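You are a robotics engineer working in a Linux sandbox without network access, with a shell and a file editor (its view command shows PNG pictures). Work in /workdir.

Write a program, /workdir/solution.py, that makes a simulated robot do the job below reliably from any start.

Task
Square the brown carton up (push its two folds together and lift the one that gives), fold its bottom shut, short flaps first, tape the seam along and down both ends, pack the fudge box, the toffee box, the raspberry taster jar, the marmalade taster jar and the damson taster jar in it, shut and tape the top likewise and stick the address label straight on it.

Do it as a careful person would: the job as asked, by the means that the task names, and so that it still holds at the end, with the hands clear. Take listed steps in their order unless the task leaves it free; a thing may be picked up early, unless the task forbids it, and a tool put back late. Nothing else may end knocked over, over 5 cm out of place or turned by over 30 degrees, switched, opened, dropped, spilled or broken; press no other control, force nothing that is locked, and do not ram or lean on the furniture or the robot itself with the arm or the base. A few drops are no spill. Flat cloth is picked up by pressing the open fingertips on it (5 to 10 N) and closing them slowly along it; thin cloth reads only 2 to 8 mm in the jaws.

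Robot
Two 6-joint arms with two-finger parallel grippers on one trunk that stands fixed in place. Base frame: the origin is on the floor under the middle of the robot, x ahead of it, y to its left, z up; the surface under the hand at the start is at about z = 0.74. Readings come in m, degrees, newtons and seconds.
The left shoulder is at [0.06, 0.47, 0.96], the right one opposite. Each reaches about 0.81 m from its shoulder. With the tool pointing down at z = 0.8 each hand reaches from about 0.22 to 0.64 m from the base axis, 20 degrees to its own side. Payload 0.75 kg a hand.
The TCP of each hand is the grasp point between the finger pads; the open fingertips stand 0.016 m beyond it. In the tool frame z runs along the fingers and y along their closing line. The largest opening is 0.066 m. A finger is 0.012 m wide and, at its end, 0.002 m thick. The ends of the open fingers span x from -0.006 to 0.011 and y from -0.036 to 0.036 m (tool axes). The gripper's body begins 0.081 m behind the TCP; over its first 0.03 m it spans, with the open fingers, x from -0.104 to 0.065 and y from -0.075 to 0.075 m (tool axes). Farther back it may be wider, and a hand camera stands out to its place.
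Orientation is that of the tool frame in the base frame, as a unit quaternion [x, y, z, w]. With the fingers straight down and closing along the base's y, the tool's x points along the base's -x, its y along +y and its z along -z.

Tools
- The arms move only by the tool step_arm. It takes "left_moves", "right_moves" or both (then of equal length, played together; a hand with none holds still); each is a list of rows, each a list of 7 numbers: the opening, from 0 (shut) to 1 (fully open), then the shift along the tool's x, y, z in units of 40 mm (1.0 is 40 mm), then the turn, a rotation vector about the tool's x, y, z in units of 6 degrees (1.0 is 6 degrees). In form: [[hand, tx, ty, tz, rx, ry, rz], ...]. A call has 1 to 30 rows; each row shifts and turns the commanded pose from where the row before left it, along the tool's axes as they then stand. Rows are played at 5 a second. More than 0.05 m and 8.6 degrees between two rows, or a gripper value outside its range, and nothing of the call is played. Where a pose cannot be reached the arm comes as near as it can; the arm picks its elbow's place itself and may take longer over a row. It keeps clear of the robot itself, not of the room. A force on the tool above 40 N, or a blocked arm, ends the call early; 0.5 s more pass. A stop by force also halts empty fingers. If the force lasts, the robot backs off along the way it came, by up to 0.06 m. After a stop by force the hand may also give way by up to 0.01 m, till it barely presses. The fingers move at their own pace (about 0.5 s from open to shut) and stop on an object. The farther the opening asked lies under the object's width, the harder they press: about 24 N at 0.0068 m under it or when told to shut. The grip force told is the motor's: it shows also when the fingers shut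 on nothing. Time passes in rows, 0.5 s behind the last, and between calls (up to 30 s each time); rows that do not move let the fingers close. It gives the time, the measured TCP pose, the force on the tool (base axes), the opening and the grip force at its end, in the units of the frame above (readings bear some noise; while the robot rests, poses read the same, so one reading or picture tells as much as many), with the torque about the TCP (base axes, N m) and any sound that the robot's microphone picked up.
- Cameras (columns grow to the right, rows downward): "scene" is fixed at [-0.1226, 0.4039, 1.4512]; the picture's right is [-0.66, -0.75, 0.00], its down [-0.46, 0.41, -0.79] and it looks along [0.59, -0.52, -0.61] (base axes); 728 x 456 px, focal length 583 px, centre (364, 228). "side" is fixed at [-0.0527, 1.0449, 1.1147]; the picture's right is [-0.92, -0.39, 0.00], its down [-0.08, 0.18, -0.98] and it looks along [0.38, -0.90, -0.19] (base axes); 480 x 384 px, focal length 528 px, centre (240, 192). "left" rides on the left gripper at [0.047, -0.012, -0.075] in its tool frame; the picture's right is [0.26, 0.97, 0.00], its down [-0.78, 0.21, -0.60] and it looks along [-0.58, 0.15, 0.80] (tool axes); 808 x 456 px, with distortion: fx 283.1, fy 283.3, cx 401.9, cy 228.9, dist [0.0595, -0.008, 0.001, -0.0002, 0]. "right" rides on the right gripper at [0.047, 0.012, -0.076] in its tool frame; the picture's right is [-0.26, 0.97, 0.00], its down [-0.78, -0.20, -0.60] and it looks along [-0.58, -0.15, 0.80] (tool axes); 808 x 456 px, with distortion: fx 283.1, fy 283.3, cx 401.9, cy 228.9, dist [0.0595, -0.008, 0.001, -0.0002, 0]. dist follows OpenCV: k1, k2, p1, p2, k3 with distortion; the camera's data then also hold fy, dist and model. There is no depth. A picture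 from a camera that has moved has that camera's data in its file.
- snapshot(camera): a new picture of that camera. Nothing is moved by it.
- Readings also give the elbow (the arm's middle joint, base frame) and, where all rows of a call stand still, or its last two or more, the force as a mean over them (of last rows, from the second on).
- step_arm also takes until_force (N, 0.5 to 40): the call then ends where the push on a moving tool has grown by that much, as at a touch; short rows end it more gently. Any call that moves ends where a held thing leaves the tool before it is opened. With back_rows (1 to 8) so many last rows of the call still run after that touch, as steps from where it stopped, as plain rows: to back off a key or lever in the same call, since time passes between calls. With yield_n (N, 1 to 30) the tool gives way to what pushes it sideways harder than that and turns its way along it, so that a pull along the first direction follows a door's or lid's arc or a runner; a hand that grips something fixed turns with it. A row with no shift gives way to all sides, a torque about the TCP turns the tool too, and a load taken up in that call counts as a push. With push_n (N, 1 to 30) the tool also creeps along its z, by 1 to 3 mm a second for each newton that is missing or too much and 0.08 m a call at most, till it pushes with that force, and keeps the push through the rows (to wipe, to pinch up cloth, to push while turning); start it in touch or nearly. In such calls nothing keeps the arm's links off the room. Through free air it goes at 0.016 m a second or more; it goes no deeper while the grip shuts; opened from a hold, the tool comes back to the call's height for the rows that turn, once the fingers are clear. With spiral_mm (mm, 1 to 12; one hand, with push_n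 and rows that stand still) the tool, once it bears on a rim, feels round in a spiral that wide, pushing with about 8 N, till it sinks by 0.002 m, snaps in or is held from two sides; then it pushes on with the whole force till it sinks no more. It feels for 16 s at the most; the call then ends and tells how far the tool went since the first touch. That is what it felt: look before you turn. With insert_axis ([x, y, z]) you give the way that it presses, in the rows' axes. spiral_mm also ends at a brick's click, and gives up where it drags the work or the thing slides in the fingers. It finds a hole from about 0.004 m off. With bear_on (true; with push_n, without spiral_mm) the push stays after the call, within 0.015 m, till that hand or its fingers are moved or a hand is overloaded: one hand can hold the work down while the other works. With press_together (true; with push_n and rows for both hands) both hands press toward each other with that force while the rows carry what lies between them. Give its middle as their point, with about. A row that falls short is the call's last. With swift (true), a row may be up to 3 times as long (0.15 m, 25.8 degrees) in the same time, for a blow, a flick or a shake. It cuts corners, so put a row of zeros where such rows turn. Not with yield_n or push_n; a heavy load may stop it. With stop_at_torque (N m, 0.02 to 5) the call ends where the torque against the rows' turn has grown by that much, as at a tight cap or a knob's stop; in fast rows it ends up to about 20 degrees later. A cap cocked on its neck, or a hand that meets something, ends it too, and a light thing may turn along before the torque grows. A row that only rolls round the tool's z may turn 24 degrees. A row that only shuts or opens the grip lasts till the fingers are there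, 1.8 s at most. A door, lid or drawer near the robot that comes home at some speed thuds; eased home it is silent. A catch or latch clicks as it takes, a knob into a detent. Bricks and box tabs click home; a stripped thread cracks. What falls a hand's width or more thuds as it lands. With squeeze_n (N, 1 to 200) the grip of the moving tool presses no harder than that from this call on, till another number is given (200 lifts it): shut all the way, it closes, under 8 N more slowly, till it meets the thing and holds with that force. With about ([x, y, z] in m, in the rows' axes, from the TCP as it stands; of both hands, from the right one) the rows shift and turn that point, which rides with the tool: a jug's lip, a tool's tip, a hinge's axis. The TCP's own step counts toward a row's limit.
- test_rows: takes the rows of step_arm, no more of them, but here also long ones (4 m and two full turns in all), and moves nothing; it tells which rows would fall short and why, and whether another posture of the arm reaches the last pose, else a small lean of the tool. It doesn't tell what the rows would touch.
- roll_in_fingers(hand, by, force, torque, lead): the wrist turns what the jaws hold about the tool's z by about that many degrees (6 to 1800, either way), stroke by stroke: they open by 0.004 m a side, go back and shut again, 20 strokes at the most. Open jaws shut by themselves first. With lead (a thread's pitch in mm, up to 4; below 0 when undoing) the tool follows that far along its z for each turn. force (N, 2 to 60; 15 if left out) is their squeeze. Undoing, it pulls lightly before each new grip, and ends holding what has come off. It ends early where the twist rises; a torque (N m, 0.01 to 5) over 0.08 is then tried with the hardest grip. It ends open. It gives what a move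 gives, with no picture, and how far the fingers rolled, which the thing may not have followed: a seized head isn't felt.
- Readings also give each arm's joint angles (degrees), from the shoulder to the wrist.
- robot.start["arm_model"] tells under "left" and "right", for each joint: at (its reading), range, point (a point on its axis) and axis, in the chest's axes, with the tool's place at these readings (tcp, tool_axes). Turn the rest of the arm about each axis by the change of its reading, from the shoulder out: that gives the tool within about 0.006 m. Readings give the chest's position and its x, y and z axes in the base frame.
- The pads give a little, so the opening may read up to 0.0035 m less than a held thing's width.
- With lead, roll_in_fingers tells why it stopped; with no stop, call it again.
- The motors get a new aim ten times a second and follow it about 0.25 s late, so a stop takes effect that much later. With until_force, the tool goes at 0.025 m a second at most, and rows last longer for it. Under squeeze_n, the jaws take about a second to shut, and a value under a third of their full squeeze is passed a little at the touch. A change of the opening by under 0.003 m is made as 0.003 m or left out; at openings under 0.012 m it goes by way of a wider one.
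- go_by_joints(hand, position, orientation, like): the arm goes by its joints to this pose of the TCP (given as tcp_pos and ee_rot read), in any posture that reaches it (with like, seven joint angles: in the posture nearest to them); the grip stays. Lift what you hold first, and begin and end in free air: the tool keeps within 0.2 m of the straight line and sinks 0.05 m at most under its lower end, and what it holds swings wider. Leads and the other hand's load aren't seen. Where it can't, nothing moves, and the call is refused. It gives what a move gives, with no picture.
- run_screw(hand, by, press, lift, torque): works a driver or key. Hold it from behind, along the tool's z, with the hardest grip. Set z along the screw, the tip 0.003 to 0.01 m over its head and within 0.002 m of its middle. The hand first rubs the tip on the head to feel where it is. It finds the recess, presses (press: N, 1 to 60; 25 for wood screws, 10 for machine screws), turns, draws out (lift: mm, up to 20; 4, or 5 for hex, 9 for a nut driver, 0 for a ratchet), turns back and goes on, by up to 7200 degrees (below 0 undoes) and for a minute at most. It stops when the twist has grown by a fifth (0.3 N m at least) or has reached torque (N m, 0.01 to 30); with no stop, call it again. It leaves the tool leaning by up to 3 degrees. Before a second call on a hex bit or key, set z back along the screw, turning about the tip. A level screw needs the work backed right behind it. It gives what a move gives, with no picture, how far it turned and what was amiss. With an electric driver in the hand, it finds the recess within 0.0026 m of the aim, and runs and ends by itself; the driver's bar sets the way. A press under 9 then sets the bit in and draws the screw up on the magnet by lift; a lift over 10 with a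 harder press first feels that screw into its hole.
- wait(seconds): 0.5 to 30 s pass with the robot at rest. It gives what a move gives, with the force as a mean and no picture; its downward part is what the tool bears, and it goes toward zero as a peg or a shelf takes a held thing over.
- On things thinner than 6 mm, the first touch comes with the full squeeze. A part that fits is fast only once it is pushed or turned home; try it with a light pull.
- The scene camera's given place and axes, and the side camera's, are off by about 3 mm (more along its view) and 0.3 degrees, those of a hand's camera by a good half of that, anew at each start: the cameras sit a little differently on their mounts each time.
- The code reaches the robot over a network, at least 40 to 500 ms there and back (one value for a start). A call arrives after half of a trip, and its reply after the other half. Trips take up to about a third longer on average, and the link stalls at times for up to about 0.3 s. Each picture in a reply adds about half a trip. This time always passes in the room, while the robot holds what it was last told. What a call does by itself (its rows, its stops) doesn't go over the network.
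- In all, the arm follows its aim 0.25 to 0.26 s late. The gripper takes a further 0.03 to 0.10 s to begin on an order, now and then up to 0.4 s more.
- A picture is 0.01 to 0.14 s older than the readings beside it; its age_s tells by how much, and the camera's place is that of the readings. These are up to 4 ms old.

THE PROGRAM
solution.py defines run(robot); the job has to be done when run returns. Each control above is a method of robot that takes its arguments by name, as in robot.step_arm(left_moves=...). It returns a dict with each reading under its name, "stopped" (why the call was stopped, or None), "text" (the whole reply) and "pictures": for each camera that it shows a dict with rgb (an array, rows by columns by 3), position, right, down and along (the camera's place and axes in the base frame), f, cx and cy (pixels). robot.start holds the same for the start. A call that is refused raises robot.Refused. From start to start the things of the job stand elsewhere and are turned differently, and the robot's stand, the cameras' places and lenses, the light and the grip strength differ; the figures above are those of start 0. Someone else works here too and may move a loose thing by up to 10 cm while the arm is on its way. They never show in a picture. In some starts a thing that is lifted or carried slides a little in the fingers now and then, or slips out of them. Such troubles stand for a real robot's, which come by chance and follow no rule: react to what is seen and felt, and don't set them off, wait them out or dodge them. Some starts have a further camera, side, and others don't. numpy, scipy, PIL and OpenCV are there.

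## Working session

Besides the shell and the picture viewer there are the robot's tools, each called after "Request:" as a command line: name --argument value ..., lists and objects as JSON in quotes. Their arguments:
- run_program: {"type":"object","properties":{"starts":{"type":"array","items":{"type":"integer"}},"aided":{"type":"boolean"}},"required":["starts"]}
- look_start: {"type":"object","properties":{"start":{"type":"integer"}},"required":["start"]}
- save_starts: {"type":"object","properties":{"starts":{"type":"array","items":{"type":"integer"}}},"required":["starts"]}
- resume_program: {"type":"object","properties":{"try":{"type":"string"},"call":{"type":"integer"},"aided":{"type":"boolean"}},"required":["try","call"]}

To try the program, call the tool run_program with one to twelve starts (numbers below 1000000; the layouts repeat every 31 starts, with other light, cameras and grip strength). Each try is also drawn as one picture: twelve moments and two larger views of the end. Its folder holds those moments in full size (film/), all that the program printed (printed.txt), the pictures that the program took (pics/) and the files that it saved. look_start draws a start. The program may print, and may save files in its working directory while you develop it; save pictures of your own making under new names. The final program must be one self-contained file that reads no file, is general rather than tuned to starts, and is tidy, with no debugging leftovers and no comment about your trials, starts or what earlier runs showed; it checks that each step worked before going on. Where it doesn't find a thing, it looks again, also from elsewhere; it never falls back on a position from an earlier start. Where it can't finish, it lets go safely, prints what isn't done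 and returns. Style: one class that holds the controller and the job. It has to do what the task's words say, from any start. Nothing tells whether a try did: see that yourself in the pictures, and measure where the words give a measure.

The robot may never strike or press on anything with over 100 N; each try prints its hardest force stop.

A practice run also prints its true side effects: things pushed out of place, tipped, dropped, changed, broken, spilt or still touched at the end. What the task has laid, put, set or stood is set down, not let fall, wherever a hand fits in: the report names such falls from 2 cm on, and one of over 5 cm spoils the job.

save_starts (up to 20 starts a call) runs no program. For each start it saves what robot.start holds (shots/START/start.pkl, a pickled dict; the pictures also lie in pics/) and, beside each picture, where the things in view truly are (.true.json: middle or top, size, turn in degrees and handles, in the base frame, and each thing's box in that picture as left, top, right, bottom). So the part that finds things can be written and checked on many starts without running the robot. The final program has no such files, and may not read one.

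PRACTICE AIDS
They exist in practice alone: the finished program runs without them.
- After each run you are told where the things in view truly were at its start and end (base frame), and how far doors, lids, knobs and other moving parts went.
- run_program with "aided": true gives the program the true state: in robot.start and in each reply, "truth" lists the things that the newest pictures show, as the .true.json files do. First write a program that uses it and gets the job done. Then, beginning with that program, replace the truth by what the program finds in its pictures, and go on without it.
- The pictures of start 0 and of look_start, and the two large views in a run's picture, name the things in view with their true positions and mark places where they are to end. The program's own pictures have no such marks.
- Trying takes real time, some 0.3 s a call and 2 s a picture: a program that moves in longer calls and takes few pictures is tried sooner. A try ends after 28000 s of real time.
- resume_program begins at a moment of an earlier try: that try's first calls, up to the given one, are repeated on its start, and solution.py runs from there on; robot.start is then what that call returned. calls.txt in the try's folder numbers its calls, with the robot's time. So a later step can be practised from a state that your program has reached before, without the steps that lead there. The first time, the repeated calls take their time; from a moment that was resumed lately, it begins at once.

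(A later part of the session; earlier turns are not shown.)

View /workdir/pics/m0.png

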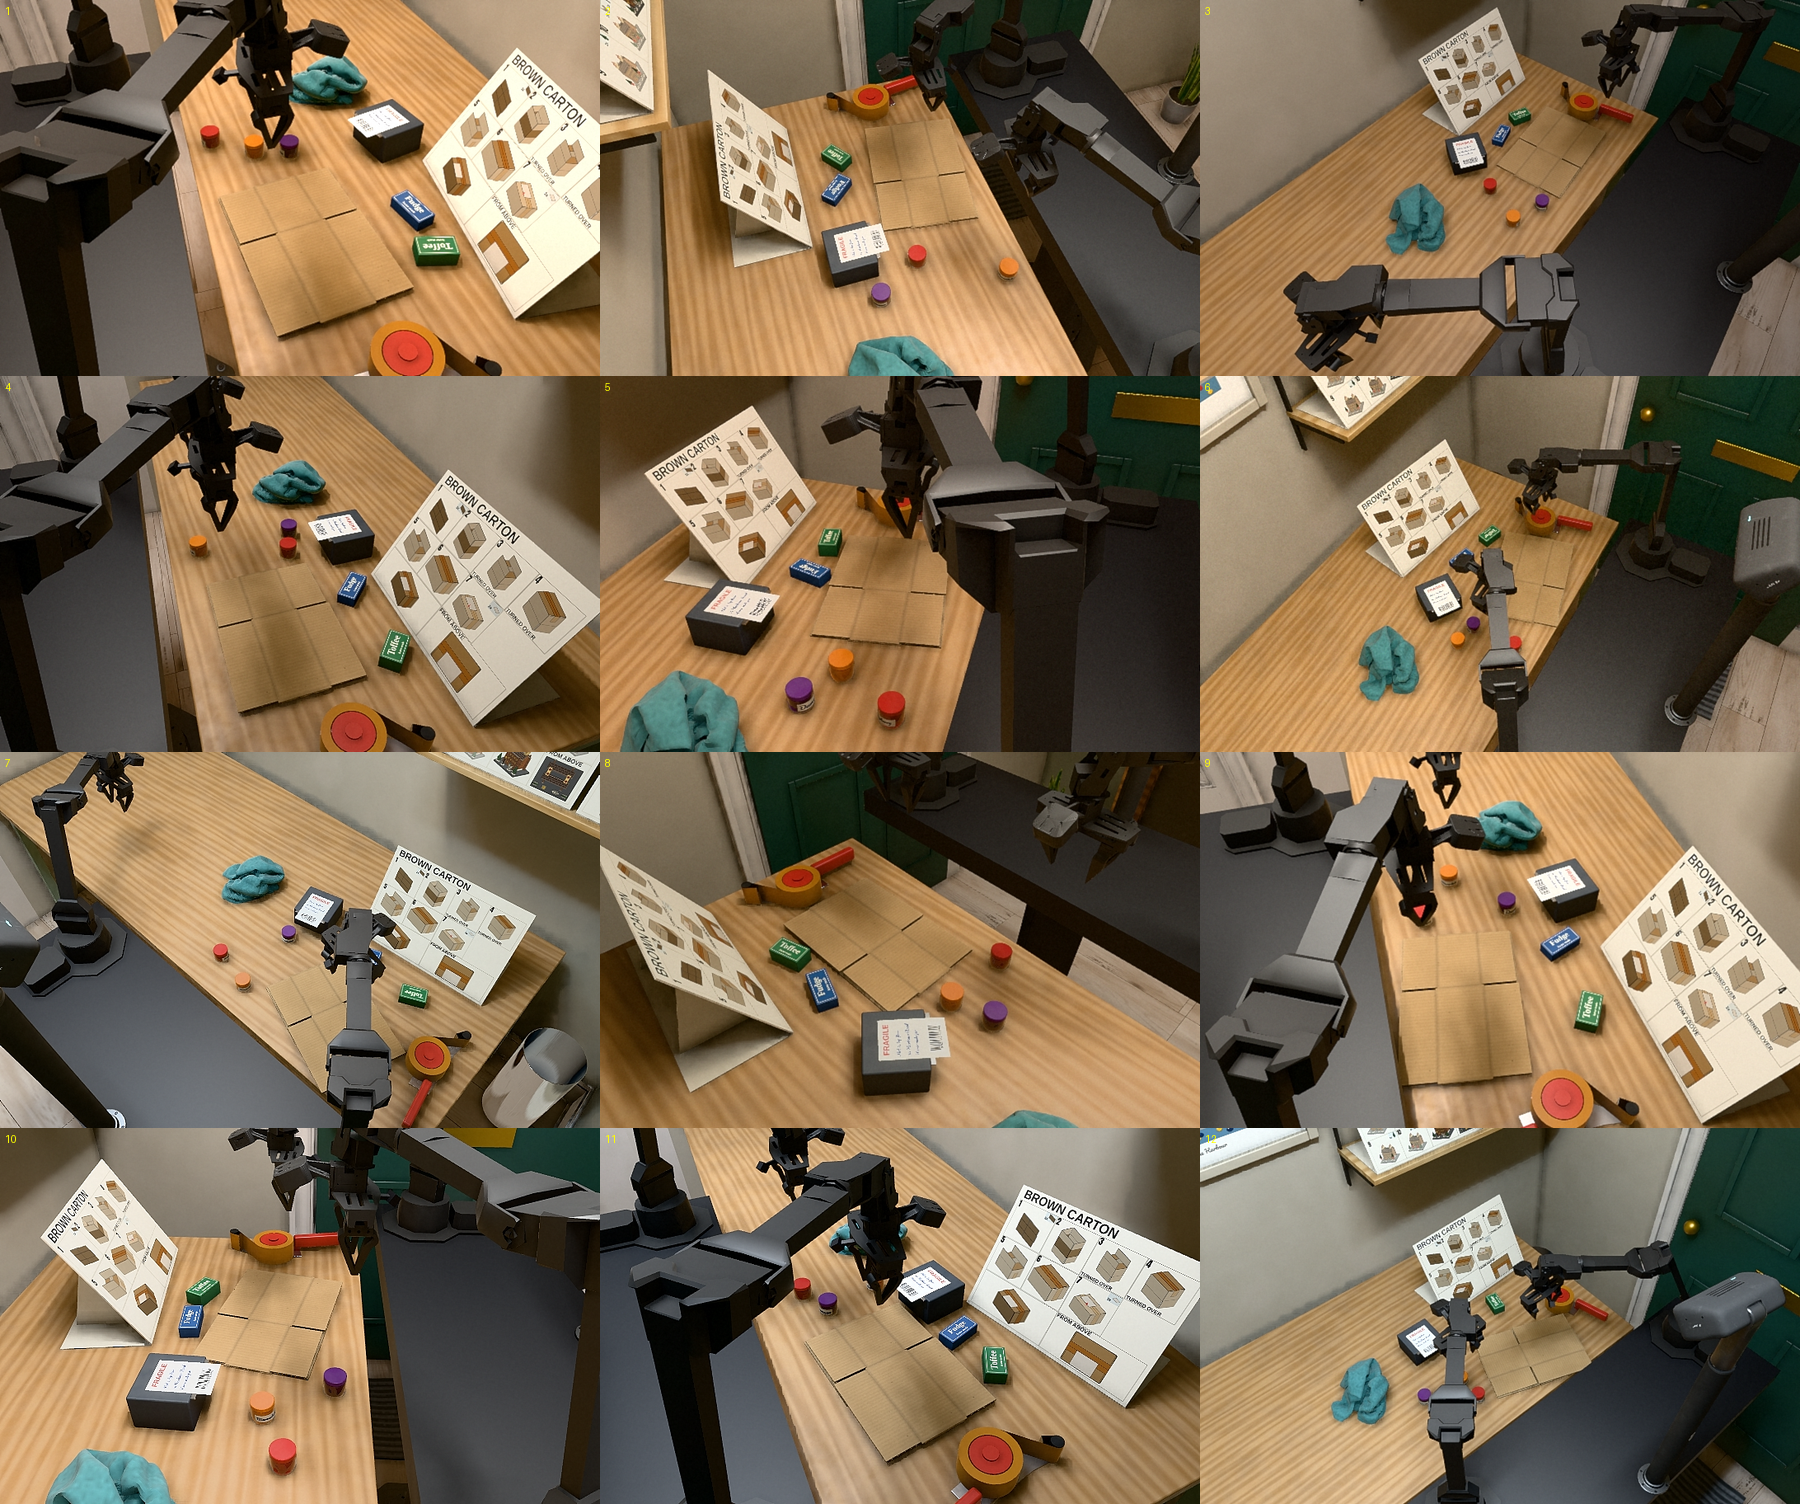

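```bash
cd /workdir; python3 -c "
import json,pickle,glob
for i in range(31):
    T={}
    for f in glob.glob(f'shots/{i}/pics/*.true.json'):
        for t in json.load(open(f))['things']: T[t['name']]=t
    s=pickle.load(open(f'shots/{i}/start.pkl','rb'))
    if i>=23:
      o=f'{i} '
      for n in ['brown carton','fudge box','toffee box','raspberry taster jar','marmalade taster jar','damson taster jar','address label']:
        if n in T: o+=f\"{n[:3]}({T[n]['centre'][0]:.2f},{T[n]['centre'][1]:.2f},{T[n]['yaw']:.0f}) \"
      print(o,'side' in s['pictures'])
    for n in T:
        if n in ('red tape gun','label feeder','teal t-shirt') : print('   ',i,{k:v for k,v in T[n].items() if k!='box'})
for i in range(31):
    s=pickle.load(open(f'shots/{i}/start.pkl','rb'))
    p=s['pictures']
    print(i,s['left_tcp_pos'],s['right_tcp_pos'],p['scene']['position'],p['scene']['f'],p['scene']['rgb'].shape[:2],p['left']['rgb'].shape[:2],p['left']['f'],p['side']['position'] if 'side' in p else None, s['chest position'])
"
```

```text
    3 {'name': 'red tape gun', 'centre': [0.437, -0.407, 0.769], 'size': [0.307, 0.125, 0.058], 'yaw': 9.0, 'tilt': 0, 'foot_top_z': [0.74, 0.798], 'handles': [[0.347, -0.438, 0.769]]}
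    6 {'name': 'red tape gun', 'centre': [0.437, -0.499, 0.769], 'size': [0.307, 0.125, 0.058], 'yaw': 13.0, 'tilt': 0, 'foot_top_z': [0.74, 0.798], 'handles': [[0.349, -0.537, 0.769]]}
    8 {'name': 'red tape gun', 'centre': [0.496, -0.433, 0.769], 'size': [0.307, 0.125, 0.058], 'yaw': 1.0, 'tilt': 0, 'foot_top_z': [0.74, 0.798], 'handles': [[0.403, -0.452, 0.769]]}
    9 {'name': 'teal t-shirt', 'centre': [0.559, 0.411, 0.775], 'corners': [[0.61, 0.325, 0.799], [0.656, 0.408, 0.771], [0.541, 0.534, 0.745], [0.444, 0.441, 0.743]], 'top_z': 0.843, 'own_corners': [[0.584, 0.351, 0.741], [0.536, 0.401, 0.741], [0.57, 0.517, 0.741], [0.598, 0.435, 0.741]], 'lies_open': 0.17, 'neck': [0.581, 0.427, 0.817]}
    17 {'name': 'label feeder', 'centre': [0.607, 0.159, 0.777], 'size': [0.12, 0.118, 0.075], 'yaw': -84.0, 'tilt': 0, 'foot_top_z': [0.74, 0.815]}
    21 {'name': 'red tape gun', 'centre': [0.463, -0.351, 0.769], 'size': [0.307, 0.125, 0.058], 'yaw': 5.0, 'tilt': 0, 'foot_top_z': [0.74, 0.798], 'handles': [[0.372, -0.377, 0.769]]}
23 fud(0.62,-0.07,-36) tof(0.63,-0.29,-180) ras(0.32,0.10,39) mar(0.57,0.19,-130) dam(0.42,0.09,60) add(0.61,0.07,-80)  True
24 bro(0.43,-0.10,-80) fud(0.60,0.04,86) tof(0.62,-0.21,-74) ras(0.29,0.04,66) mar(0.40,0.10,-61) dam(0.42,0.19,-57) add(0.60,0.17,-88)  True
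25 bro(0.41,-0.11,-100) fud(0.65,-0.12,-81) tof(0.68,-0.27,-180) ras(0.42,0.14,-13) mar(0.32,0.15,93) dam(0.49,0.06,88) add(0.61,0.05,-61)  True
26 bro(0.42,-0.10,-89) fud(0.45,0.10,74) tof(0.60,-0.30,107) ras(0.28,0.10,161) mar(0.28,0.18,-12) dam(0.41,0.22,49) add(0.59,0.11,-82)  True
27 bro(0.33,-0.12,-106) fud(0.55,-0.20,-88) tof(0.59,-0.30,91) ras(0.34,0.10,-155) mar(0.50,-0.03,48) dam(0.42,0.13,-72) add(0.62,-0.06,-77)  True
28 bro(0.41,-0.08,-115) fud(0.62,-0.05,128) tof(0.65,-0.28,-130) ras(0.52,0.20,-118) mar(0.39,0.22,-61) dam(0.43,0.13,66) add(0.66,0.10,-93)  True
29 bro(0.37,-0.16,-86) fud(0.65,-0.12,-129) tof(0.64,-0.30,-175) ras(0.34,0.13,63) mar(0.43,0.07,-90) dam(0.56,-0.08,20) add(0.60,0.07,-82)  True
30 bro(0.42,-0.07,-90) fud(0.59,-0.06,-83) tof(0.59,-0.24,-87) ras(0.31,0.11,44) mar(0.38,0.10,-90) dam(0.45,0.16,96) add(0.63,0.07,-90)  True
0 [0.3356, 0.1084, 1.026] [0.3673, -0.1992, 1.0228] [-0.1226  0.4039  1.4512] 583.4 (456, 728) (456, 808) 283.1 [-0.0527  1.0449  1.1147] [-0.0001, 0.0, 0.9599]
1 [0.3511, 0.2268, 1.0577] [0.33, -0.1246, 1.056] [ 0.1978 -0.6891  1.4718] 612.6 (456, 728) (456, 808) 283.1 [0.337  0.8729 1.2269] [0.0001, 0.0002, 0.9599]
2 [0.2834, 0.052, 1.0586] [0.3694, -0.2658, 1.013] [0.6938 0.5767 1.8545] 626.4 (456, 728) (456, 808) 283.1 [0.2325 0.6105 1.2657] [-0.0001, 0.0001, 0.9599]
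3 [0.3366, 0.705, 1.0467] [0.3077, -0.1745, 1.0799] [0.017  0.7014 1.7779] 467.0 (456, 728) (456, 808) 283.1 [0.1225 1.1908 1.1657] [-0.0001, 0.0, 0.9599]
4 [0.3267, 0.1331, 1.0481] [0.3258, -0.1351, 1.061] [ 0.2646 -0.7461  1.4745] 537.9 (456, 728) (456, 808) 283.1 [-0.1179  0.4921  1.2078] [0.0001, -0.0002, 0.9599]
5 [0.2763, 0.0849, 1.0748] [0.3719, -0.1877, 0.9739] [0.1118 0.6438 1.4065] 601.2 (456, 728) (456, 808) 283.1 [-0.555   0.6932  1.2955] [-0.0002, -0.0001, 0.9599]
6 [0.3466, 0.0648, 1.0323] [0.4165, -0.338, 1.0167] [-0.0595  0.7108  2.208 ] 626.4 (456, 728) (456, 808) 283.1 [0.2706 0.6343 1.2514] [0.0001, 0.0, 0.9599]
7 [0.4204, 0.7623, 0.9836] [0.3528, -0.2236, 1.0645] [-0.1813 -0.5735  2.0351] 626.4 (456, 728) (456, 808) 283.1 [0.1069 1.2534 1.0853] [-0.0, -0.0, 0.9599]
8 [0.3274, 0.1318, 1.0187] [0.3918, -0.2159, 1.0278] [0.9393 0.3935 1.4449] 543.1 (456, 728) (456, 808) 283.1 [0.3875 0.7499 1.1028] [-0.0001, -0.0, 0.9601]
9 [0.3822, 0.2434, 1.0345] [0.2747, -0.0888, 1.0753] [ 0.2498 -0.6158  1.6444] 599.0 (456, 728) (456, 808) 283.1 [0.3283 0.8545 1.2079] [0.0002, -0.0002, 0.96]
10 [0.2702, 0.1022, 1.0605] [0.3919, -0.2108, 1.0168] [0.3131 0.7381 1.4162] 593.5 (456, 728) (456, 808) 283.1 [-0.3066  0.4667  1.3004] [-0.0, -0.0002, 0.9601]
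11 [0.327, 0.1326, 1.0274] [0.3721, -0.188, 1.0136] [ 0.1545 -0.7504  1.4954] 569.3 (456, 728) (456, 808) 283.1 [0.1271 0.751  1.1368] [-0.0001, 0.0001, 0.96]
12 [0.343, 0.2383, 1.0578] [0.345, -0.0731, 1.011] [-0.3596  0.6968  2.2333] 626.4 (456, 728) (456, 808) 283.1 [0.0342 0.8015 1.2278] [0.0, -0.0001, 0.96]
13 [0.34, 0.2429, 1.0646] [0.2832, -0.0514, 1.0572] [0.2058 0.7037 1.4226] 588.8 (456, 728) (456, 808) 283.1 [0.0975 1.4953 1.5053] [0.0001, 0.0002, 0.9601]
14 [0.2675, 0.1105, 1.0772] [0.3708, -0.1904, 0.989] [ 0.8657 -0.4086  1.6123] 396.3 (456, 728) (456, 808) 283.1 [0.0721 0.675  1.2477] [0.0, -0.0001, 0.96]
15 [0.3179, 0.1538, 1.0243] [0.3759, -0.18, 0.9973] [0.9286 0.3461 1.5087] 528.6 (456, 728) (456, 808) 283.1 [-0.1837  0.5323  1.1657] [0.0, 0.0, 0.96]
16 [0.3395, 0.244, 1.035] [0.2859, -0.0378, 1.0553] [0.3409 0.8462 1.3564] 591.1 (456, 728) (456, 808) 283.1 [0.2455 0.1193 1.8304] [0.0, -0.0001, 0.9599]
17 [0.3222, 0.1443, 1.0632] [0.3368, -0.7054, 1.0582] [-0.1235  0.1652  1.6685] 493.9 (456, 728) (456, 808) 283.1 [0.3142 0.7003 1.1996] [-0.0, 0.0, 0.9599]
18 [0.3326, 0.1169, 1.0308] [0.3721, -0.1886, 1.0042] [0.3538 0.6463 1.4677] 567.7 (456, 728) (456, 808) 283.1 [0.0187 1.0852 1.1925] [0.0001, -0.0001, 0.9601]
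19 [0.3954, 0.1299, 0.9732] [0.3996, -0.2078, 0.9842] [0.8236 0.3882 1.5345] 604.2 (456, 728) (456, 808) 283.1 [0.1742 0.7197 1.2038] [0.0001, -0.0002, 0.96]
20 [0.35, 0.3184, 1.0609] [0.2832, -0.0508, 0.9483] [-0.1437  1.2507  1.9081] 626.4 (456, 728) (456, 808) 283.1 [0.1467 0.8553 1.2216] [-0.0003, -0.0001, 0.96]
21 [0.3623, 0.2076, 1.0342] [0.3809, -0.1687, 0.9882] [0.9485 0.4882 1.9265] 626.4 (456, 728) (456, 808) 283.1 [0.1589 1.0794 1.4051] [-0.0, -0.0001, 0.96]
22 [0.3354, 0.1097, 0.9761] [0.3134, -0.1618, 1.0487] [ 0.2779 -0.669   1.6305] 570.2 (456, 728) (456, 808) 283.1 [0.9345 0.5927 1.1324] [0.0001, -0.0002, 0.9602]
23 [0.3379, 0.7041, 1.0511] [0.313, -0.1635, 1.0539] [ 0.2378 -0.6824  1.5343] 424.7 (456, 728) (456, 808) 283.1 [0.9411 1.0733 1.2362] [0.0, 0.0003, 0.9602]
24 [0.3305, 0.1218, 1.008] [0.3205, -0.1483, 1.0191] [ 0.1199 -0.7202  1.4228] 623.9 (456, 728) (456, 808) 283.1 [0.2085 0.7583 1.0802] [0.0002, -0.0, 0.9599]
25 [0.273, 0.0946, 1.0634] [0.3596, -0.2113, 1.0034] [0.5734 0.5009 1.5502] 626.4 (456, 728) (456, 808) 283.1 [-0.1355  0.4562  1.2155] [-0.0, 0.0, 0.9602]
26 [0.2711, 0.1005, 1.0745] [0.3238, -0.1394, 1.0565] [ 0.2014 -0.7251  1.5077] 569.4 (456, 728) (456, 808) 283.1 [0.0791 0.778  1.1646] [-0.0002, 0.0, 0.9598]
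27 [0.2766, 0.0831, 1.0559] [0.361, -0.2095, 1.0198] [ 0.2124 -0.7498  1.5975] 536.6 (456, 728) (456, 808) 283.1 [0.0815 0.6074 1.2232] [-0.0, -0.0001, 0.9599]
28 [0.3768, 0.1784, 0.9953] [0.3278, -0.1298, 1.0163] [ 0.3521 -0.5942  1.6433] 484.0 (456, 728) (456, 808) 283.1 [0.8972 0.6825 1.2203] [-0.0001, 0.0, 0.9599]
29 [0.3407, 0.091, 0.9913] [0.3462, -0.2898, 1.0542] [0.1652 0.9116 1.5631] 626.4 (456, 728) (456, 808) 283.1 [-0.1748  0.5139  1.1325] [0.0, 0.0001, 0.9599]
30 [0.3884, 0.1494, 0.9489] [0.3754, -0.1821, 1.0147] [ 0.7331 -0.6647  1.5224] 448.7 (456, 728) (456, 808) 283.1 [-0.1975  0.5396  1.1367] [-0.0, 0.0, 0.96]
```

```bash
mkdir -p /workdir/dev && cd /workdir && cat > dev/base0.py <<'EOF'
import numpy as np, cv2, time, math, json
from scipy.spatial.transform import Rotation as Rot

def unit(v):
    v=np.asarray(v,float); return v/np.linalg.norm(v)
def frame(z, y=None, x=None):
    z=unit(z)
    if y is not None:
        y=np.asarray(y,float); y=unit(y-z*(y@z)); x=np.cross(y,z)
    else:
        x=np.asarray(x,float); x=unit(x-z*(x@z)); y=np.cross(z,x)
    return np.column_stack([x,y,z])
def rv(v): return Rot.from_rotvec(v).as_matrix()
def lg(R): return Rot.from_matrix(R).as_rotvec()
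class D:
    def __init__(s, robot):
        s.r=robot; s.last=robot.start
        s.cmd={h:s.pose(h) for h in ('left','right')}
        s.grip={h:min(1,robot.start[h+'_width']/0.0659) for h in ('left','right')}
    def pose(s,h):
        return np.array(s.last[h+'_tcp_pos']), Rot.from_quat(s.last[h+'_ee_rot']).as_matrix()
    def rows(s,h,p,R,g,n):
        p0,R0=s.cmd[h]; out=[]; w=lg(R0.T@R)/n; Rc=R0
        for i in range(n):
            out.append([g]+list(Rc.T@(p-p0)/n/0.04)+list(np.degrees(w)/6)); Rc=Rc@rv(w)
        return out
    def move(s,step=0.04,**kw):
        tg={h:kw.pop(h) for h in ('left','right') if h in kw}
        n=1
        for h,(p,R,g) in tg.items():
            p0,R0=s.cmd[h]
            n=max(n,math.ceil(np.linalg.norm(np.array(p)-p0)/step),math.ceil(np.degrees(np.linalg.norm(lg(R0.T@R)))/8))
        a={h+'_moves':s.rows(h,np.array(p,float),R,g,n) for h,(p,R,g) in tg.items()}
        t=time.time()
        s.last=s.r.step_arm(**a,**kw)
        for h,(p,R,g) in tg.items():
            s.cmd[h]=(np.array(p,float),R)
            q,Q=s.pose(h)
            print(h,'t',s.last['time'],'n',n,'err',np.round((q-p)*1000,1),np.round(np.degrees(lg(Q@R.T)),1),'F',s.last[h+'_wrist_force'],s.last['stopped'],'real',round(time.time()-t,2),list(s.last.get('pictures',{})))
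EOF
cat dev/base0.py > solution.py; cat >> solution.py <<'EOF'
def run(robot):
    d=D(robot)
    print([a for a in dir(robot) if not a.startswith('_')])
    Rd=frame([0,0,-1],y=[0,1,0])
    # look at the sheet
    d.move(right=([0.50,-0.16,0.98],frame([0.6,0,-0.8],y=[0,1,0]),1), left=([0.42,0.2,0.95],Rd,1))
    print(d.last['text'])
    robot.snapshot(camera='right')
    d.move(right=([0.42,-0.42,0.92],frame([-0.4,0,-0.9],y=[0,1,0]),1), left=([0.54,0.12,0.90],Rd,1))
    robot.snapshot(camera='right'); robot.snapshot(camera='left')
    d.move(right=([0.52,-0.40,0.86],frame([-0.5,0,-0.9],y=[0,1,0]),1), left=([0.50,0.07,0.84],frame([0.8,0,-0.6],y=[0,1,0]),1))
    robot.snapshot(camera='right'); robot.snapshot(camera='left')
    for i in range(3):
        d.move(right=([0.52,-0.40,0.86],frame([-0.5,0,-0.9],y=[0,1,0]),1))
    d.move(right=([0.42,-0.30,0.88],frame([0,0,-1],x=[0,1,0]),1))
    robot.snapshot(camera='right')
    d.move(right=([0.52,-0.30,0.82],frame([0,-0.3,-1],x=[0,1,0]),1))
    r=robot.snapshot(camera='right')
    print(r['text']); print(r.keys())
    r=robot.snapshot(camera='scene')
EOF
```

```text
(no output)
```

Request:
run_program --starts '[0]' --aided true

```text
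start 0: the program ran to its end; ended at 16 s after 16 calls; force stops 0; side effects: none; picture: runs/003_start0/film.png
truly, at the start (base frame, m): brown carton middle [0.42, -0.065, 0.742], turned -90.0 degrees; fudge box middle [0.609, -0.219, 0.754], turned -16.0 degrees; brown carton inside top [0.375, -0.065, 0.818], turned -90.0 degrees; toffee box middle [0.613, -0.3, 0.757], turned 19.0 degrees; raspberry taster jar middle [0.332, 0.106, 0.761], turned 81.0 degrees; marmalade taster jar middle [0.483, 0.091, 0.761], turned -70.0 degrees; damson taster jar middle [0.345, 0.172, 0.761], turned -23.0 degrees; address label middle [0.63, 0.07, 0.815], turned -90.0 degrees; brown carton back bottom flap middle [0.331, -0.215, 0.751], turned to 0.0 degrees (shut 90.0, open 0.0); brown carton back wall middle [0.42, -0.215, 0.751], turned to 178.0 degrees (shut 90.0, open 0.0); brown carton left bottom flap middle [0.335, -0.035, 0.748], turned to 0.0 degrees (shut 90.0, open 0.0); brown carton back top flap middle [0.509, -0.215, 0.751], turned to 0.0 degrees (shut 90.0, open 0.0); brown carton front bottom flap middle [0.331, -0.065, 0.742], turned to 0.0 degrees (shut 90.0, open 0.0); brown carton left wall middle [0.42, -0.035, 0.748], turned to 2.0 degrees (shut 90.0, open 0.0); brown carton front top flap middle [0.509, -0.065, 0.742], turned to 0.0 degrees (shut 90.0, open 0.0); brown carton left top flap middle [0.505, -0.035, 0.748], turned to 0.0 degrees (shut 90.0, open 0.0)
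truly, at the end (base frame, m): brown carton middle [0.42, -0.065, 0.742], turned -90.0 degrees; fudge box middle [0.609, -0.219, 0.754], turned -16.0 degrees; brown carton inside top [0.375, -0.065, 0.818], turned -90.0 degrees; toffee box middle [0.613, -0.3, 0.757], turned 19.0 degrees; raspberry taster jar middle [0.332, 0.106, 0.761], turned 81.0 degrees; marmalade taster jar middle [0.483, 0.091, 0.761], turned -70.0 degrees; damson taster jar middle [0.345, 0.172, 0.761], turned -23.0 degrees; address label middle [0.63, 0.07, 0.815], turned -90.0 degrees; brown carton back top flap middle [0.509, -0.215, 0.751], turned to 0.0 degrees (shut 90.0, open 0.0); brown carton left top flap middle [0.505, -0.035, 0.748], turned to 0.0 degrees (shut 90.0, open 0.0); brown carton back wall middle [0.42, -0.215, 0.751], turned to 178.0 degrees (shut 90.0, open 0.0); brown carton left wall middle [0.42, -0.035, 0.748], turned to 2.0 degrees (shut 90.0, open 0.0); red tape gun middle [0.429, -0.451, 0.769], turned 10.0 degrees; brown carton front top flap middle [0.509, -0.065, 0.742], turned to 0.0 degrees (shut 90.0, open 0.0); label feeder middle [0.656, 0.07, 0.777], turned -90.0 degrees; brown carton left bottom flap middle [0.335, -0.035, 0.748], turned to 0.0 degrees (shut 90.0, open 0.0)
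truly, parts that move: brown carton back bottom flap turns from 90 (shut) to 0 (open) degrees: 0 at the start, 0 to 0 on the way, 0 at the end; brown carton back wall turns from 90 (shut) to 0 (open) degrees: 178 at the start, 178 to 178 on the way, 178 at the end; brown carton left bottom flap turns from 90 (shut) to 0 (open) degrees: 0 at the start, 0 to 0 on the way, 0 at the end; brown carton back top flap turns from 90 (shut) to 0 (open) degrees: 0 at the start, 0 to 0 on the way, 0 at the end; brown carton front bottom flap turns from 90 (shut) to 0 (open) degrees: 0 at the start, 0 to 0 on the way, 0 at the end; brown carton left wall turns from 90 (shut) to 0 (open) degrees: 2 at the start, 2 to 2 on the way, 2 at the end; brown carton front top flap turns from 90 (shut) to 0 (open) degrees: 0 at the start, 0 to 0 on the way, 0 at the end; brown carton left top flap turns from 90 (shut) to 0 (open) degrees: 0 at the start, 0 to 0 on the way, 0 at the end
['Refused', 'start']
left t 1.6 n 5 err [ 0.2 -0.6  5. ] [-0.6 -0.1  0.2] F [1.0, -0.7, 3.5] None real 1.13 []
right t 1.6 n 5 err [-1.9 -0.8  4.7] [ 0.6  0.1 -0.4] F [0.0, 1.1, 4.6] None real 1.13 []
time: 1.6
left_tcp_pos: [0.4202, 0.1994, 0.955]
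left_ee_rot: [-0.002, 1.0, -0.005, 0.001]
left_wrist_force: [1.0, -0.7, 3.5]
left_moment: [0.23, 0.17, 0.0]
left_width: 0.0659
left_gripper_force: 0.0
left_joint angles: [36.7, 19.6, 0.0, 83.5, 0.5, 76.5, 36.8]
left_elbow: [0.1861, 0.376, 1.2229]
right_tcp_pos: [0.4981, -0.1608, 0.9847]
right_ee_rot: [0.005, 0.949, 0.004, 0.315]
right_wrist_force: [0.0, 1.1, 4.6]
right_moment: [-0.06, 0.19, -0.1]
right_width: 0.0659
right_gripper_force: 0.1
right_joint angles: [44.1, 19.0, 0.0, 86.2, -32.0, 51.2, 59.8]
right_elbow: [0.171, -0.3629, 1.224]
left joints allow a turn about the tool's z of: [210.0, -130.0]
right joints allow a turn about the tool's z of: [110.0, -230.0]
chest position: [-0.0001, 0.0, 0.9599]
chest axes: [[1.0, 0.0, 0.0], [0.0, 1.0, 0.0], [0.0, 0.0, 1.0]]
left t 4.2 n 8 err [-5.7  0.7  6.2] [-0.7 -0.1  0. ] F [-7.8, 4.8, 0.6] None real 1.62 []
right t 4.2 n 8 err [-0.2  0.9  0.1] [ 0.5 -0.2 -0.5] F [-10.7, -0.8, 0.1] None real 1.62 []
left t 7.0 n 7 err [-4.2  0.8  7.9] [-1.3  0.2  0.1] F [0.6, 0.1, 3.3] None real 1.6 []
right t 7.0 n 7 err [-1.1 -0.9 -1. ] [ 0.6  0.  -0.1] F [-17.1, -2.0, 0.8] None real 1.6 []
right t 8.5 n 1 err [-0.7 -0.7 -1. ] [ 0.6  0.  -0.1] F [-15.5, -1.5, 0.7] None real 0.63 []
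right t 9.4 n 1 err [-0.6 -0.7 -1. ] [ 0.6  0.  -0.1] F [-14.8, -1.4, 0.2] None real 0.6 []
right t 10.3 n 1 err [-0.6 -0.6 -1. ] [ 0.6  0.  -0.1] F [-13.7, -1.9, 0.7] None real 0.58 []
right t 13.3 n 12 err [ 0.6  1.2 -4.6] [0.1 1.1 0. ] F [10.7, 6.0, -2.9] None real 2.05 []
right t 14.9 n 3 err [-2.   0.   1.7] [ 0.8 -0.  -0.2] F [-11.1, -5.1, 1.2] None real 0.91 []
taken
dict_keys(['stopped', 'text', 'taken', 'truth', 'pictures'])
```

```bash
cd /workdir; ls runs/003_start0 runs/003_start0/pics runs/003_start0/film; cat runs/003_start0/calls.txt | cut -c1-200; cat > dev/mont.py <<'EOF'
import sys,glob
from PIL import Image, ImageDraw
# usage: mont.py out cols width files...   (hand pictures are turned upright)
out,cols,w=sys.argv[1],int(sys.argv[2]),int(sys.argv[3]); fs=sys.argv[4:]
ims=[]
for f in fs:
    a=Image.open(f).convert('RGB')
    if f.endswith('_left.png') or f.endswith('_right.png'): a=a.rotate(180)
    a=a.resize((w,round(a.height*w/a.width)),Image.LANCZOS)
    ImageDraw.Draw(a).text((4,4),'/'.join(f.split('/')[-3:]),fill='yellow'); ims.append(a)
h=max(a.height for a in ims); rows=-(-len(ims)//cols)
W=Image.new('RGB',(cols*w,rows*h))
for j,a in enumerate(ims): W.paste(a,((j%cols)*w,(j//cols)*h))
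W.save(out)
EOF
python3 dev/mont.py pics/a.png 2 808 $(ls runs/003_start0/pics/*.png | grep -v 000_ | head -8)
```

```text
runs/003_start0:
calls.txt
film
film.png
pics
printed.txt
solution.py

runs/003_start0/film:
00_0s.png
01_0s.png
02_7s.png
03_7s.png
04_7s.png
05_13s.png
06_13s.png
07_16s.png
08_16s.png
09_16s.png
10_16s.png
11_16s.png

runs/003_start0/pics:
000_left.json
000_left.png
000_right.json
000_right.png
000_scene.json
000_scene.png
000_side.json
000_side.png
002_right.json
002_right.png
004_right.json
004_right.png
005_left.json
005_left.png
008_right.json
008_right.png
009_left.json
009_left.png
015_right.json
015_right.png
017_right.json
017_right.png
018_scene.json
018_scene.png
1 1.6 s step_arm
2 1.8 s snapshot
3 4.2 s step_arm
4 4.4 s snapshot
5 4.7 s snapshot
6 7.0 s step_arm
7 7.2 s snapshot
8 7.5 s snapshot
9 8.5 s step_arm
10 9.4 s step_arm
11 10.3 s step_arm
12 13.3 s step_arm
13 13.5 s snapshot
14 14.9 s step_arm
15 15.1 s snapshot
16 15.5 s snapshot
```

View /workdir/pics/a.png

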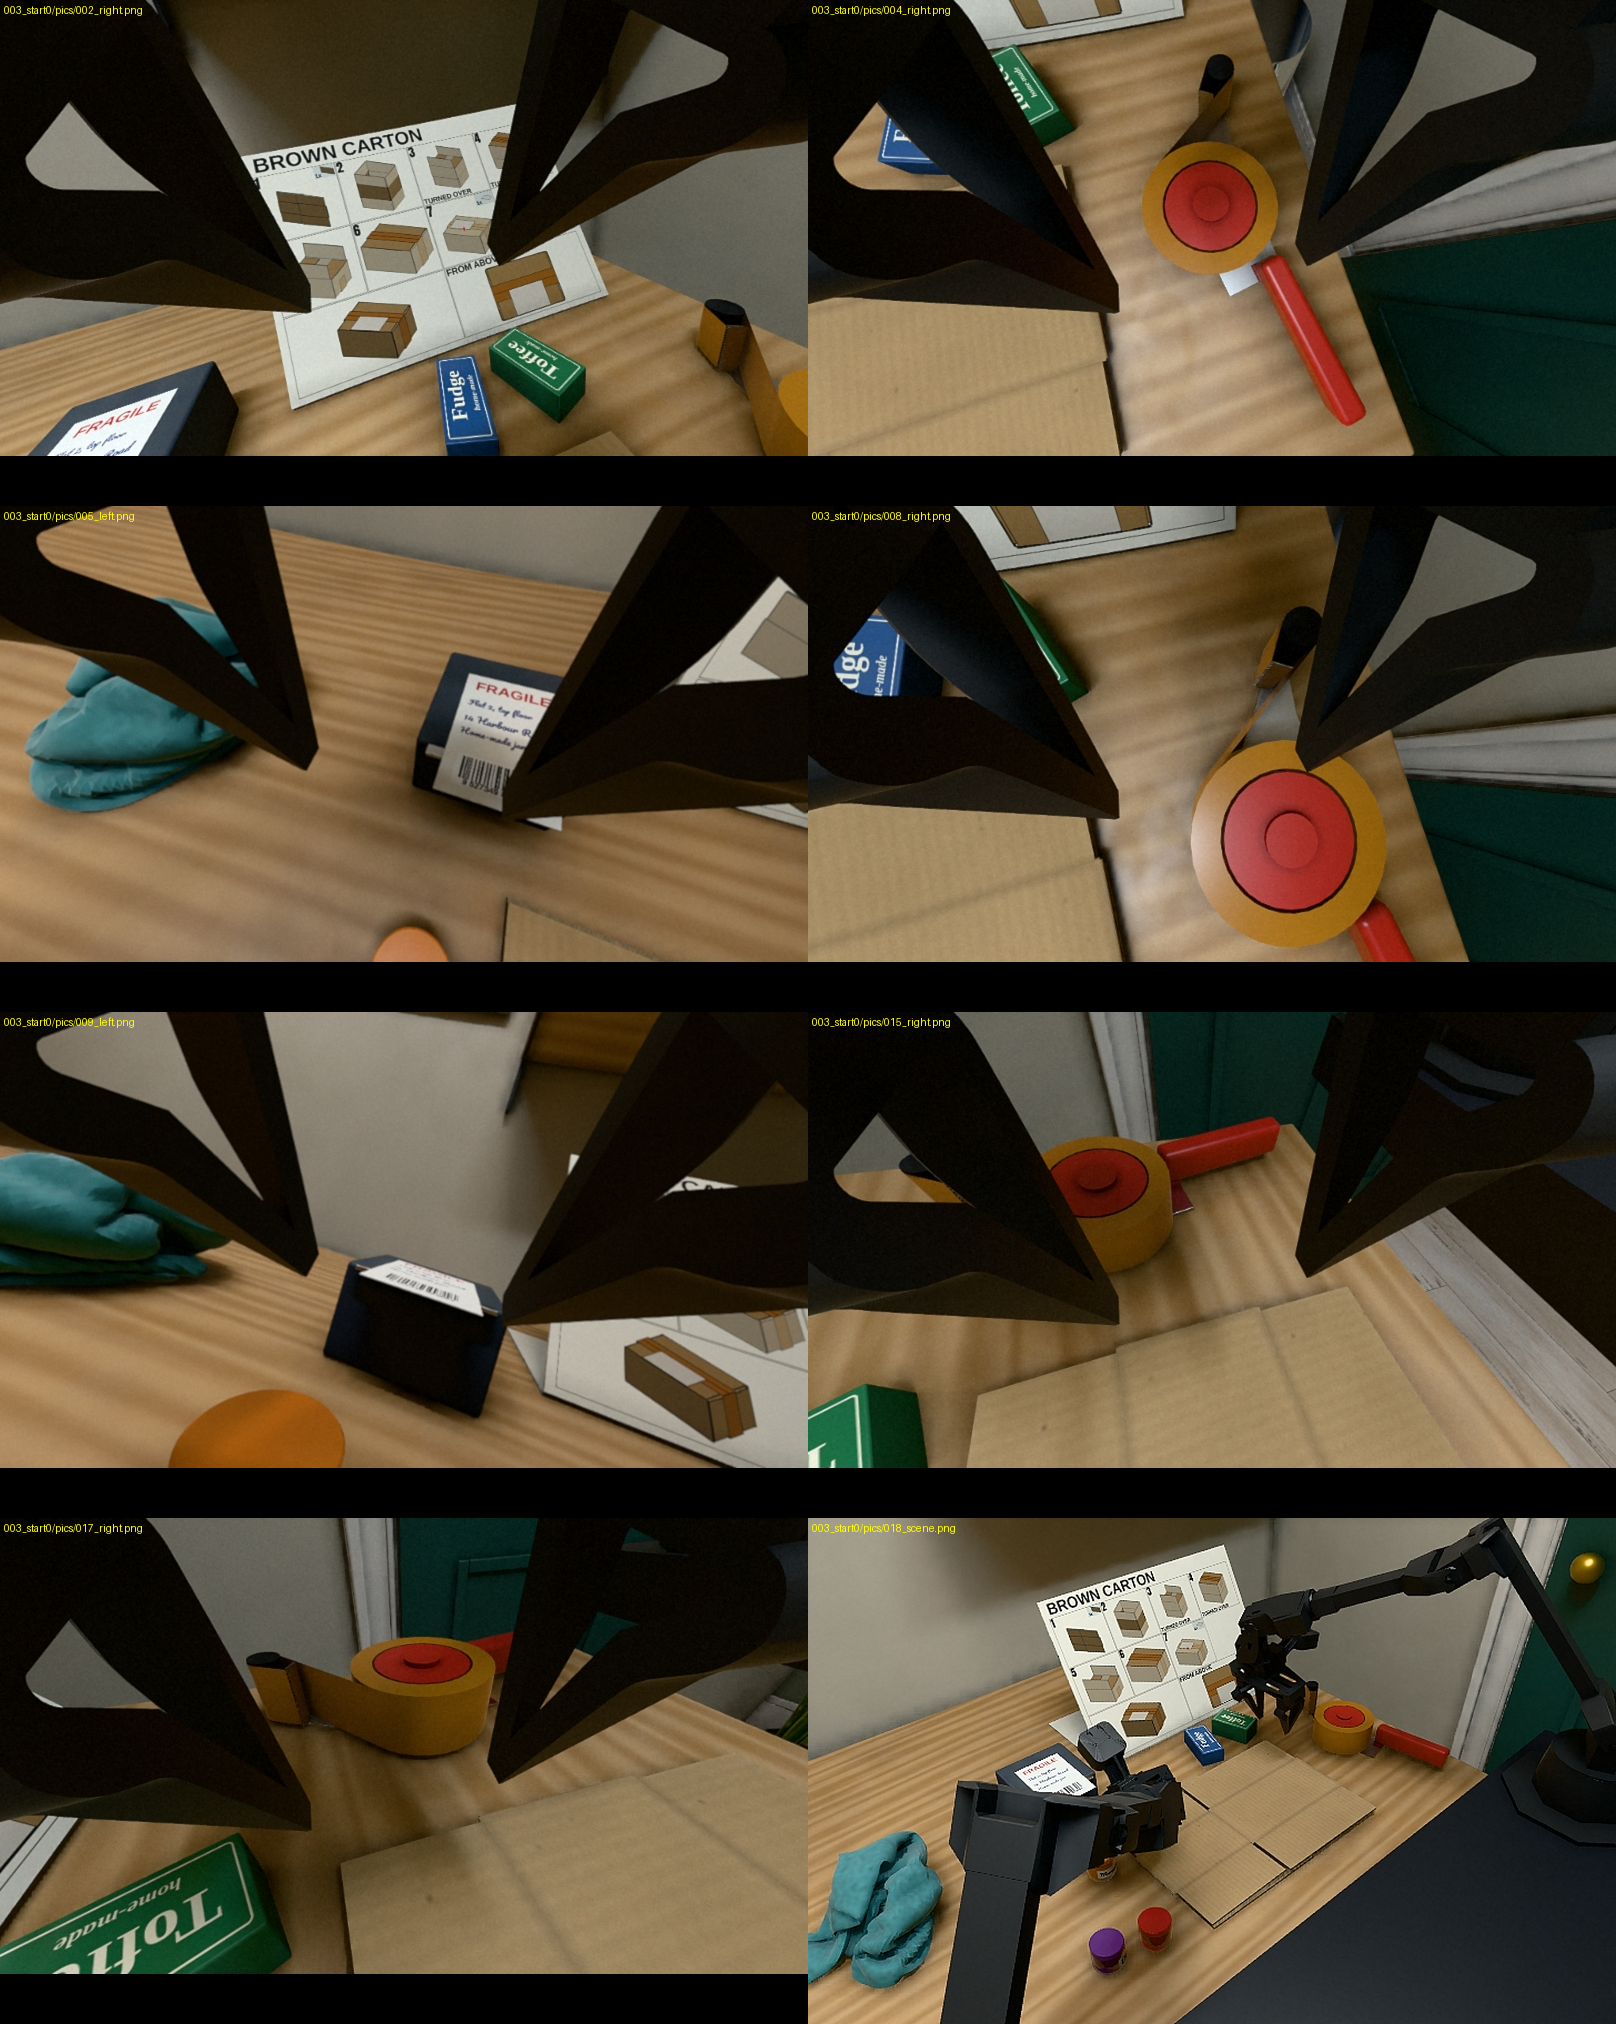

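```bash
cd /workdir; cat dev/base0.py > solution.py; cat >> solution.py <<'EOF'
def camlook(h, cpos, target, up=(0,0,1)):
    """tool pose that puts the hand camera at cpos with the target in the free part of the picture"""
    s=1 if h=='right' else -1
    c=np.array([0.047,0.012*s,-0.076]); 
    v=unit([-0.62,-0.16*s,0.77])
    a=unit(np.array(target)-np.array(cpos))
    A=frame(v,x=[1,0,0]); B=frame(a,x=up)
    R=B@A.T
    return np.array(cpos)-R@c, R
def run(robot):
    d=D(robot)
    Rd=frame([0,0,-1],y=[0,1,0])
    d.move(left=([0.36,0.3,1.0],Rd,1))
    n=np.array([0.578,-0.44,0.77])
    for cp,up in (([0.56,-0.43,0.95],(1,0,0)),([0.56,-0.43,0.915],(1,0,0)),([0.53,-0.33,0.90],(0,-0.5,1)),([0.60,-0.36,0.90],(0,-0.5,1))):
        p,R=camlook('right',cp,n,up)
        print(p,R[:,2])
        if p[2]<0.815: p[2]=0.815
        d.move(right=(p,R,1))
        robot.snapshot(camera='right')
    d.move(right=([0.5,-0.3,0.95],Rd,1))
    for cp,t in (([0.56,-0.2,0.98],[0.74,-0.2,0.84]),([0.60,-0.26,0.93],[0.71,-0.28,0.79])):
        p,R=camlook('right',cp,t)
        print(p,R[:,2])
        d.move(right=(p,R,1))
        robot.snapshot(camera='right')
EOF
```

```text
(no output)
```

Request:
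run_program --starts '[0]' --aided true

```text
start 0: the program ran to its end; ended at 23 s after 14 calls; force stops 0; side effects: none; picture: runs/004_start0/film.png
truly, at the start (base frame, m): brown carton middle [0.42, -0.065, 0.742], turned -90.0 degrees; fudge box middle [0.609, -0.219, 0.754], turned -16.0 degrees; brown carton inside top [0.375, -0.065, 0.818], turned -90.0 degrees; toffee box middle [0.613, -0.3, 0.757], turned 19.0 degrees; raspberry taster jar middle [0.332, 0.106, 0.761], turned 81.0 degrees; marmalade taster jar middle [0.483, 0.091, 0.761], turned -70.0 degrees; damson taster jar middle [0.345, 0.172, 0.761], turned -23.0 degrees; address label middle [0.63, 0.07, 0.815], turned -90.0 degrees; brown carton back bottom flap middle [0.331, -0.215, 0.751], turned to 0.0 degrees (shut 90.0, open 0.0); brown carton back wall middle [0.42, -0.215, 0.751], turned to 178.0 degrees (shut 90.0, open 0.0); brown carton left bottom flap middle [0.335, -0.035, 0.748], turned to 0.0 degrees (shut 90.0, open 0.0); brown carton back top flap middle [0.509, -0.215, 0.751], turned to 0.0 degrees (shut 90.0, open 0.0); brown carton front bottom flap middle [0.331, -0.065, 0.742], turned to 0.0 degrees (shut 90.0, open 0.0); brown carton left wall middle [0.42, -0.035, 0.748], turned to 2.0 degrees (shut 90.0, open 0.0); brown carton front top flap middle [0.509, -0.065, 0.742], turned to 0.0 degrees (shut 90.0, open 0.0); brown carton left top flap middle [0.505, -0.035, 0.748], turned to 0.0 degrees (shut 90.0, open 0.0)
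truly, at the end (base frame, m): brown carton middle [0.415, -0.068, 0.742], turned -87.0 degrees; fudge box middle [0.609, -0.219, 0.754], turned -16.0 degrees; brown carton inside top [0.37, -0.07, 0.818], turned -87.0 degrees; toffee box middle [0.617, -0.306, 0.757], turned 21.0 degrees; raspberry taster jar middle [0.332, 0.106, 0.761], turned 81.0 degrees; marmalade taster jar middle [0.483, 0.091, 0.761], turned -70.0 degrees; damson taster jar middle [0.345, 0.172, 0.761], turned -23.0 degrees; address label middle [0.63, 0.07, 0.815], turned -90.0 degrees; brown carton back top flap middle [0.511, -0.213, 0.751], turned to 0.2 degrees (shut 90.0, open 0.0); carton leaflet middle [0.779, -0.26, 0.873], turned -90.0 degrees; brown carton back wall middle [0.423, -0.217, 0.751], turned to 178.0 degrees (shut 90.0, open 0.0); red tape gun middle [0.429, -0.451, 0.769], turned 10.0 degrees; brown carton front top flap middle [0.503, -0.063, 0.742], turned to 0.0 degrees (shut 90.0, open 0.0); brown carton left top flap middle [0.498, -0.033, 0.748], turned to 0.0 degrees (shut 90.0, open 0.0); brown carton back bottom flap middle [0.334, -0.222, 0.751], turned to 0.0 degrees (shut 90.0, open 0.0); brown carton left wall middle [0.413, -0.038, 0.748], turned to 2.0 degrees (shut 90.0, open 0.0)
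truly, parts that move: brown carton back bottom flap turns from 90 (shut) to 0 (open) degrees: 0 at the start, 0 to 0 on the way, 0 at the end; brown carton back wall turns from 90 (shut) to 0 (open) degrees: 178 at the start, 178 to 178 on the way, 178 at the end; brown carton left bottom flap turns from 90 (shut) to 0 (open) degrees: 0 at the start, 0 to 0 on the way, 0 at the end; brown carton back top flap turns from 90 (shut) to 0 (open) degrees: 0 at the start, 0 to 0.2 on the way, 0.2 at the end; brown carton front bottom flap turns from 90 (shut) to 0 (open) degrees: 0 at the start, 0 to 0 on the way, 0 at the end; brown carton left wall turns from 90 (shut) to 0 (open) degrees: 2 at the start, 2 to 2 on the way, 2 at the end; brown carton front top flap turns from 90 (shut) to 0 (open) degrees: 0 at the start, 0 to 0 on the way, 0 at the end; brown carton left top flap turns from 90 (shut) to 0 (open) degrees: 0 at the start, 0 to 0 on the way, 0 at the end
left t 1.6 n 5 err [ 0.4 -1.8 -3. ] [-0.1  0.7  0.2] F [9.3, -5.1, 1.2] None real 1.11 []
[ 0.57950396 -0.43858565  0.8623936 ] [ 0.67954641 -0.24223176 -0.69248859]
right t 6.9 n 23 err [1.5 2.  2.7] [ 0.6 -0.3 -0.6] F [-1.4, -0.2, 4.1] None real 3.67 []
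[ 0.58158267 -0.43972159  0.82800184] [ 0.69605929 -0.25033853 -0.672928  ]
right t 8.1 n 1 err [3.6 2.5 4.5] [ 1.2 -0.4 -0.5] F [0.9, 1.2, 4.2] None real 0.71 []
[ 0.55190372 -0.39446111  0.84089   ] [ 0.0814686  -0.97874603 -0.18819955]
right t 11.2 n 11 err [0.7 0.8 1.2] [0.4 0.5 0.4] F [-12.1, -8.2, 5.7] None real 2.19 []
[ 0.58264763 -0.41482701  0.83056014] [-0.36317968 -0.87864509 -0.30997311]
right t 12.6 n 4 err [-20.5  15.6   8.5] [-5.3 -8.2 16.1] F [-15.2, -8.5, 5.3] None real 1.33 []
right t 16.2 n 13 err [-64.5  -5.7 -24.9] [-6.2 -7.1 15.8] F [10.1, 5.4, -0.6] None real 2.16 []
[ 0.63715841 -0.2037129   0.9335049 ] [ 0.97906503 -0.20344646  0.00641956]
right t 21.3 n 22 err [-94.   28.6 -10.8] [-5.2 -8.6 15.1] F [1.4, 1.3, 0.2] None real 3.31 []
[ 0.66245763 -0.2751297   0.86676128] [ 0.90168353 -0.37072433 -0.22255402]
right t 22.8 n 3 err [-65.5  31.2   2.1] [-5.7 -8.3 16. ] F [-7.7, -5.6, 4.7] None real 0.94 []
```

```bash
cd /workdir; python3 dev/mont.py pics/a.png 2 900 $(ls runs/004_start0/pics/*.png | grep -v 000_ | head -8)
```

```text
(no output)
```

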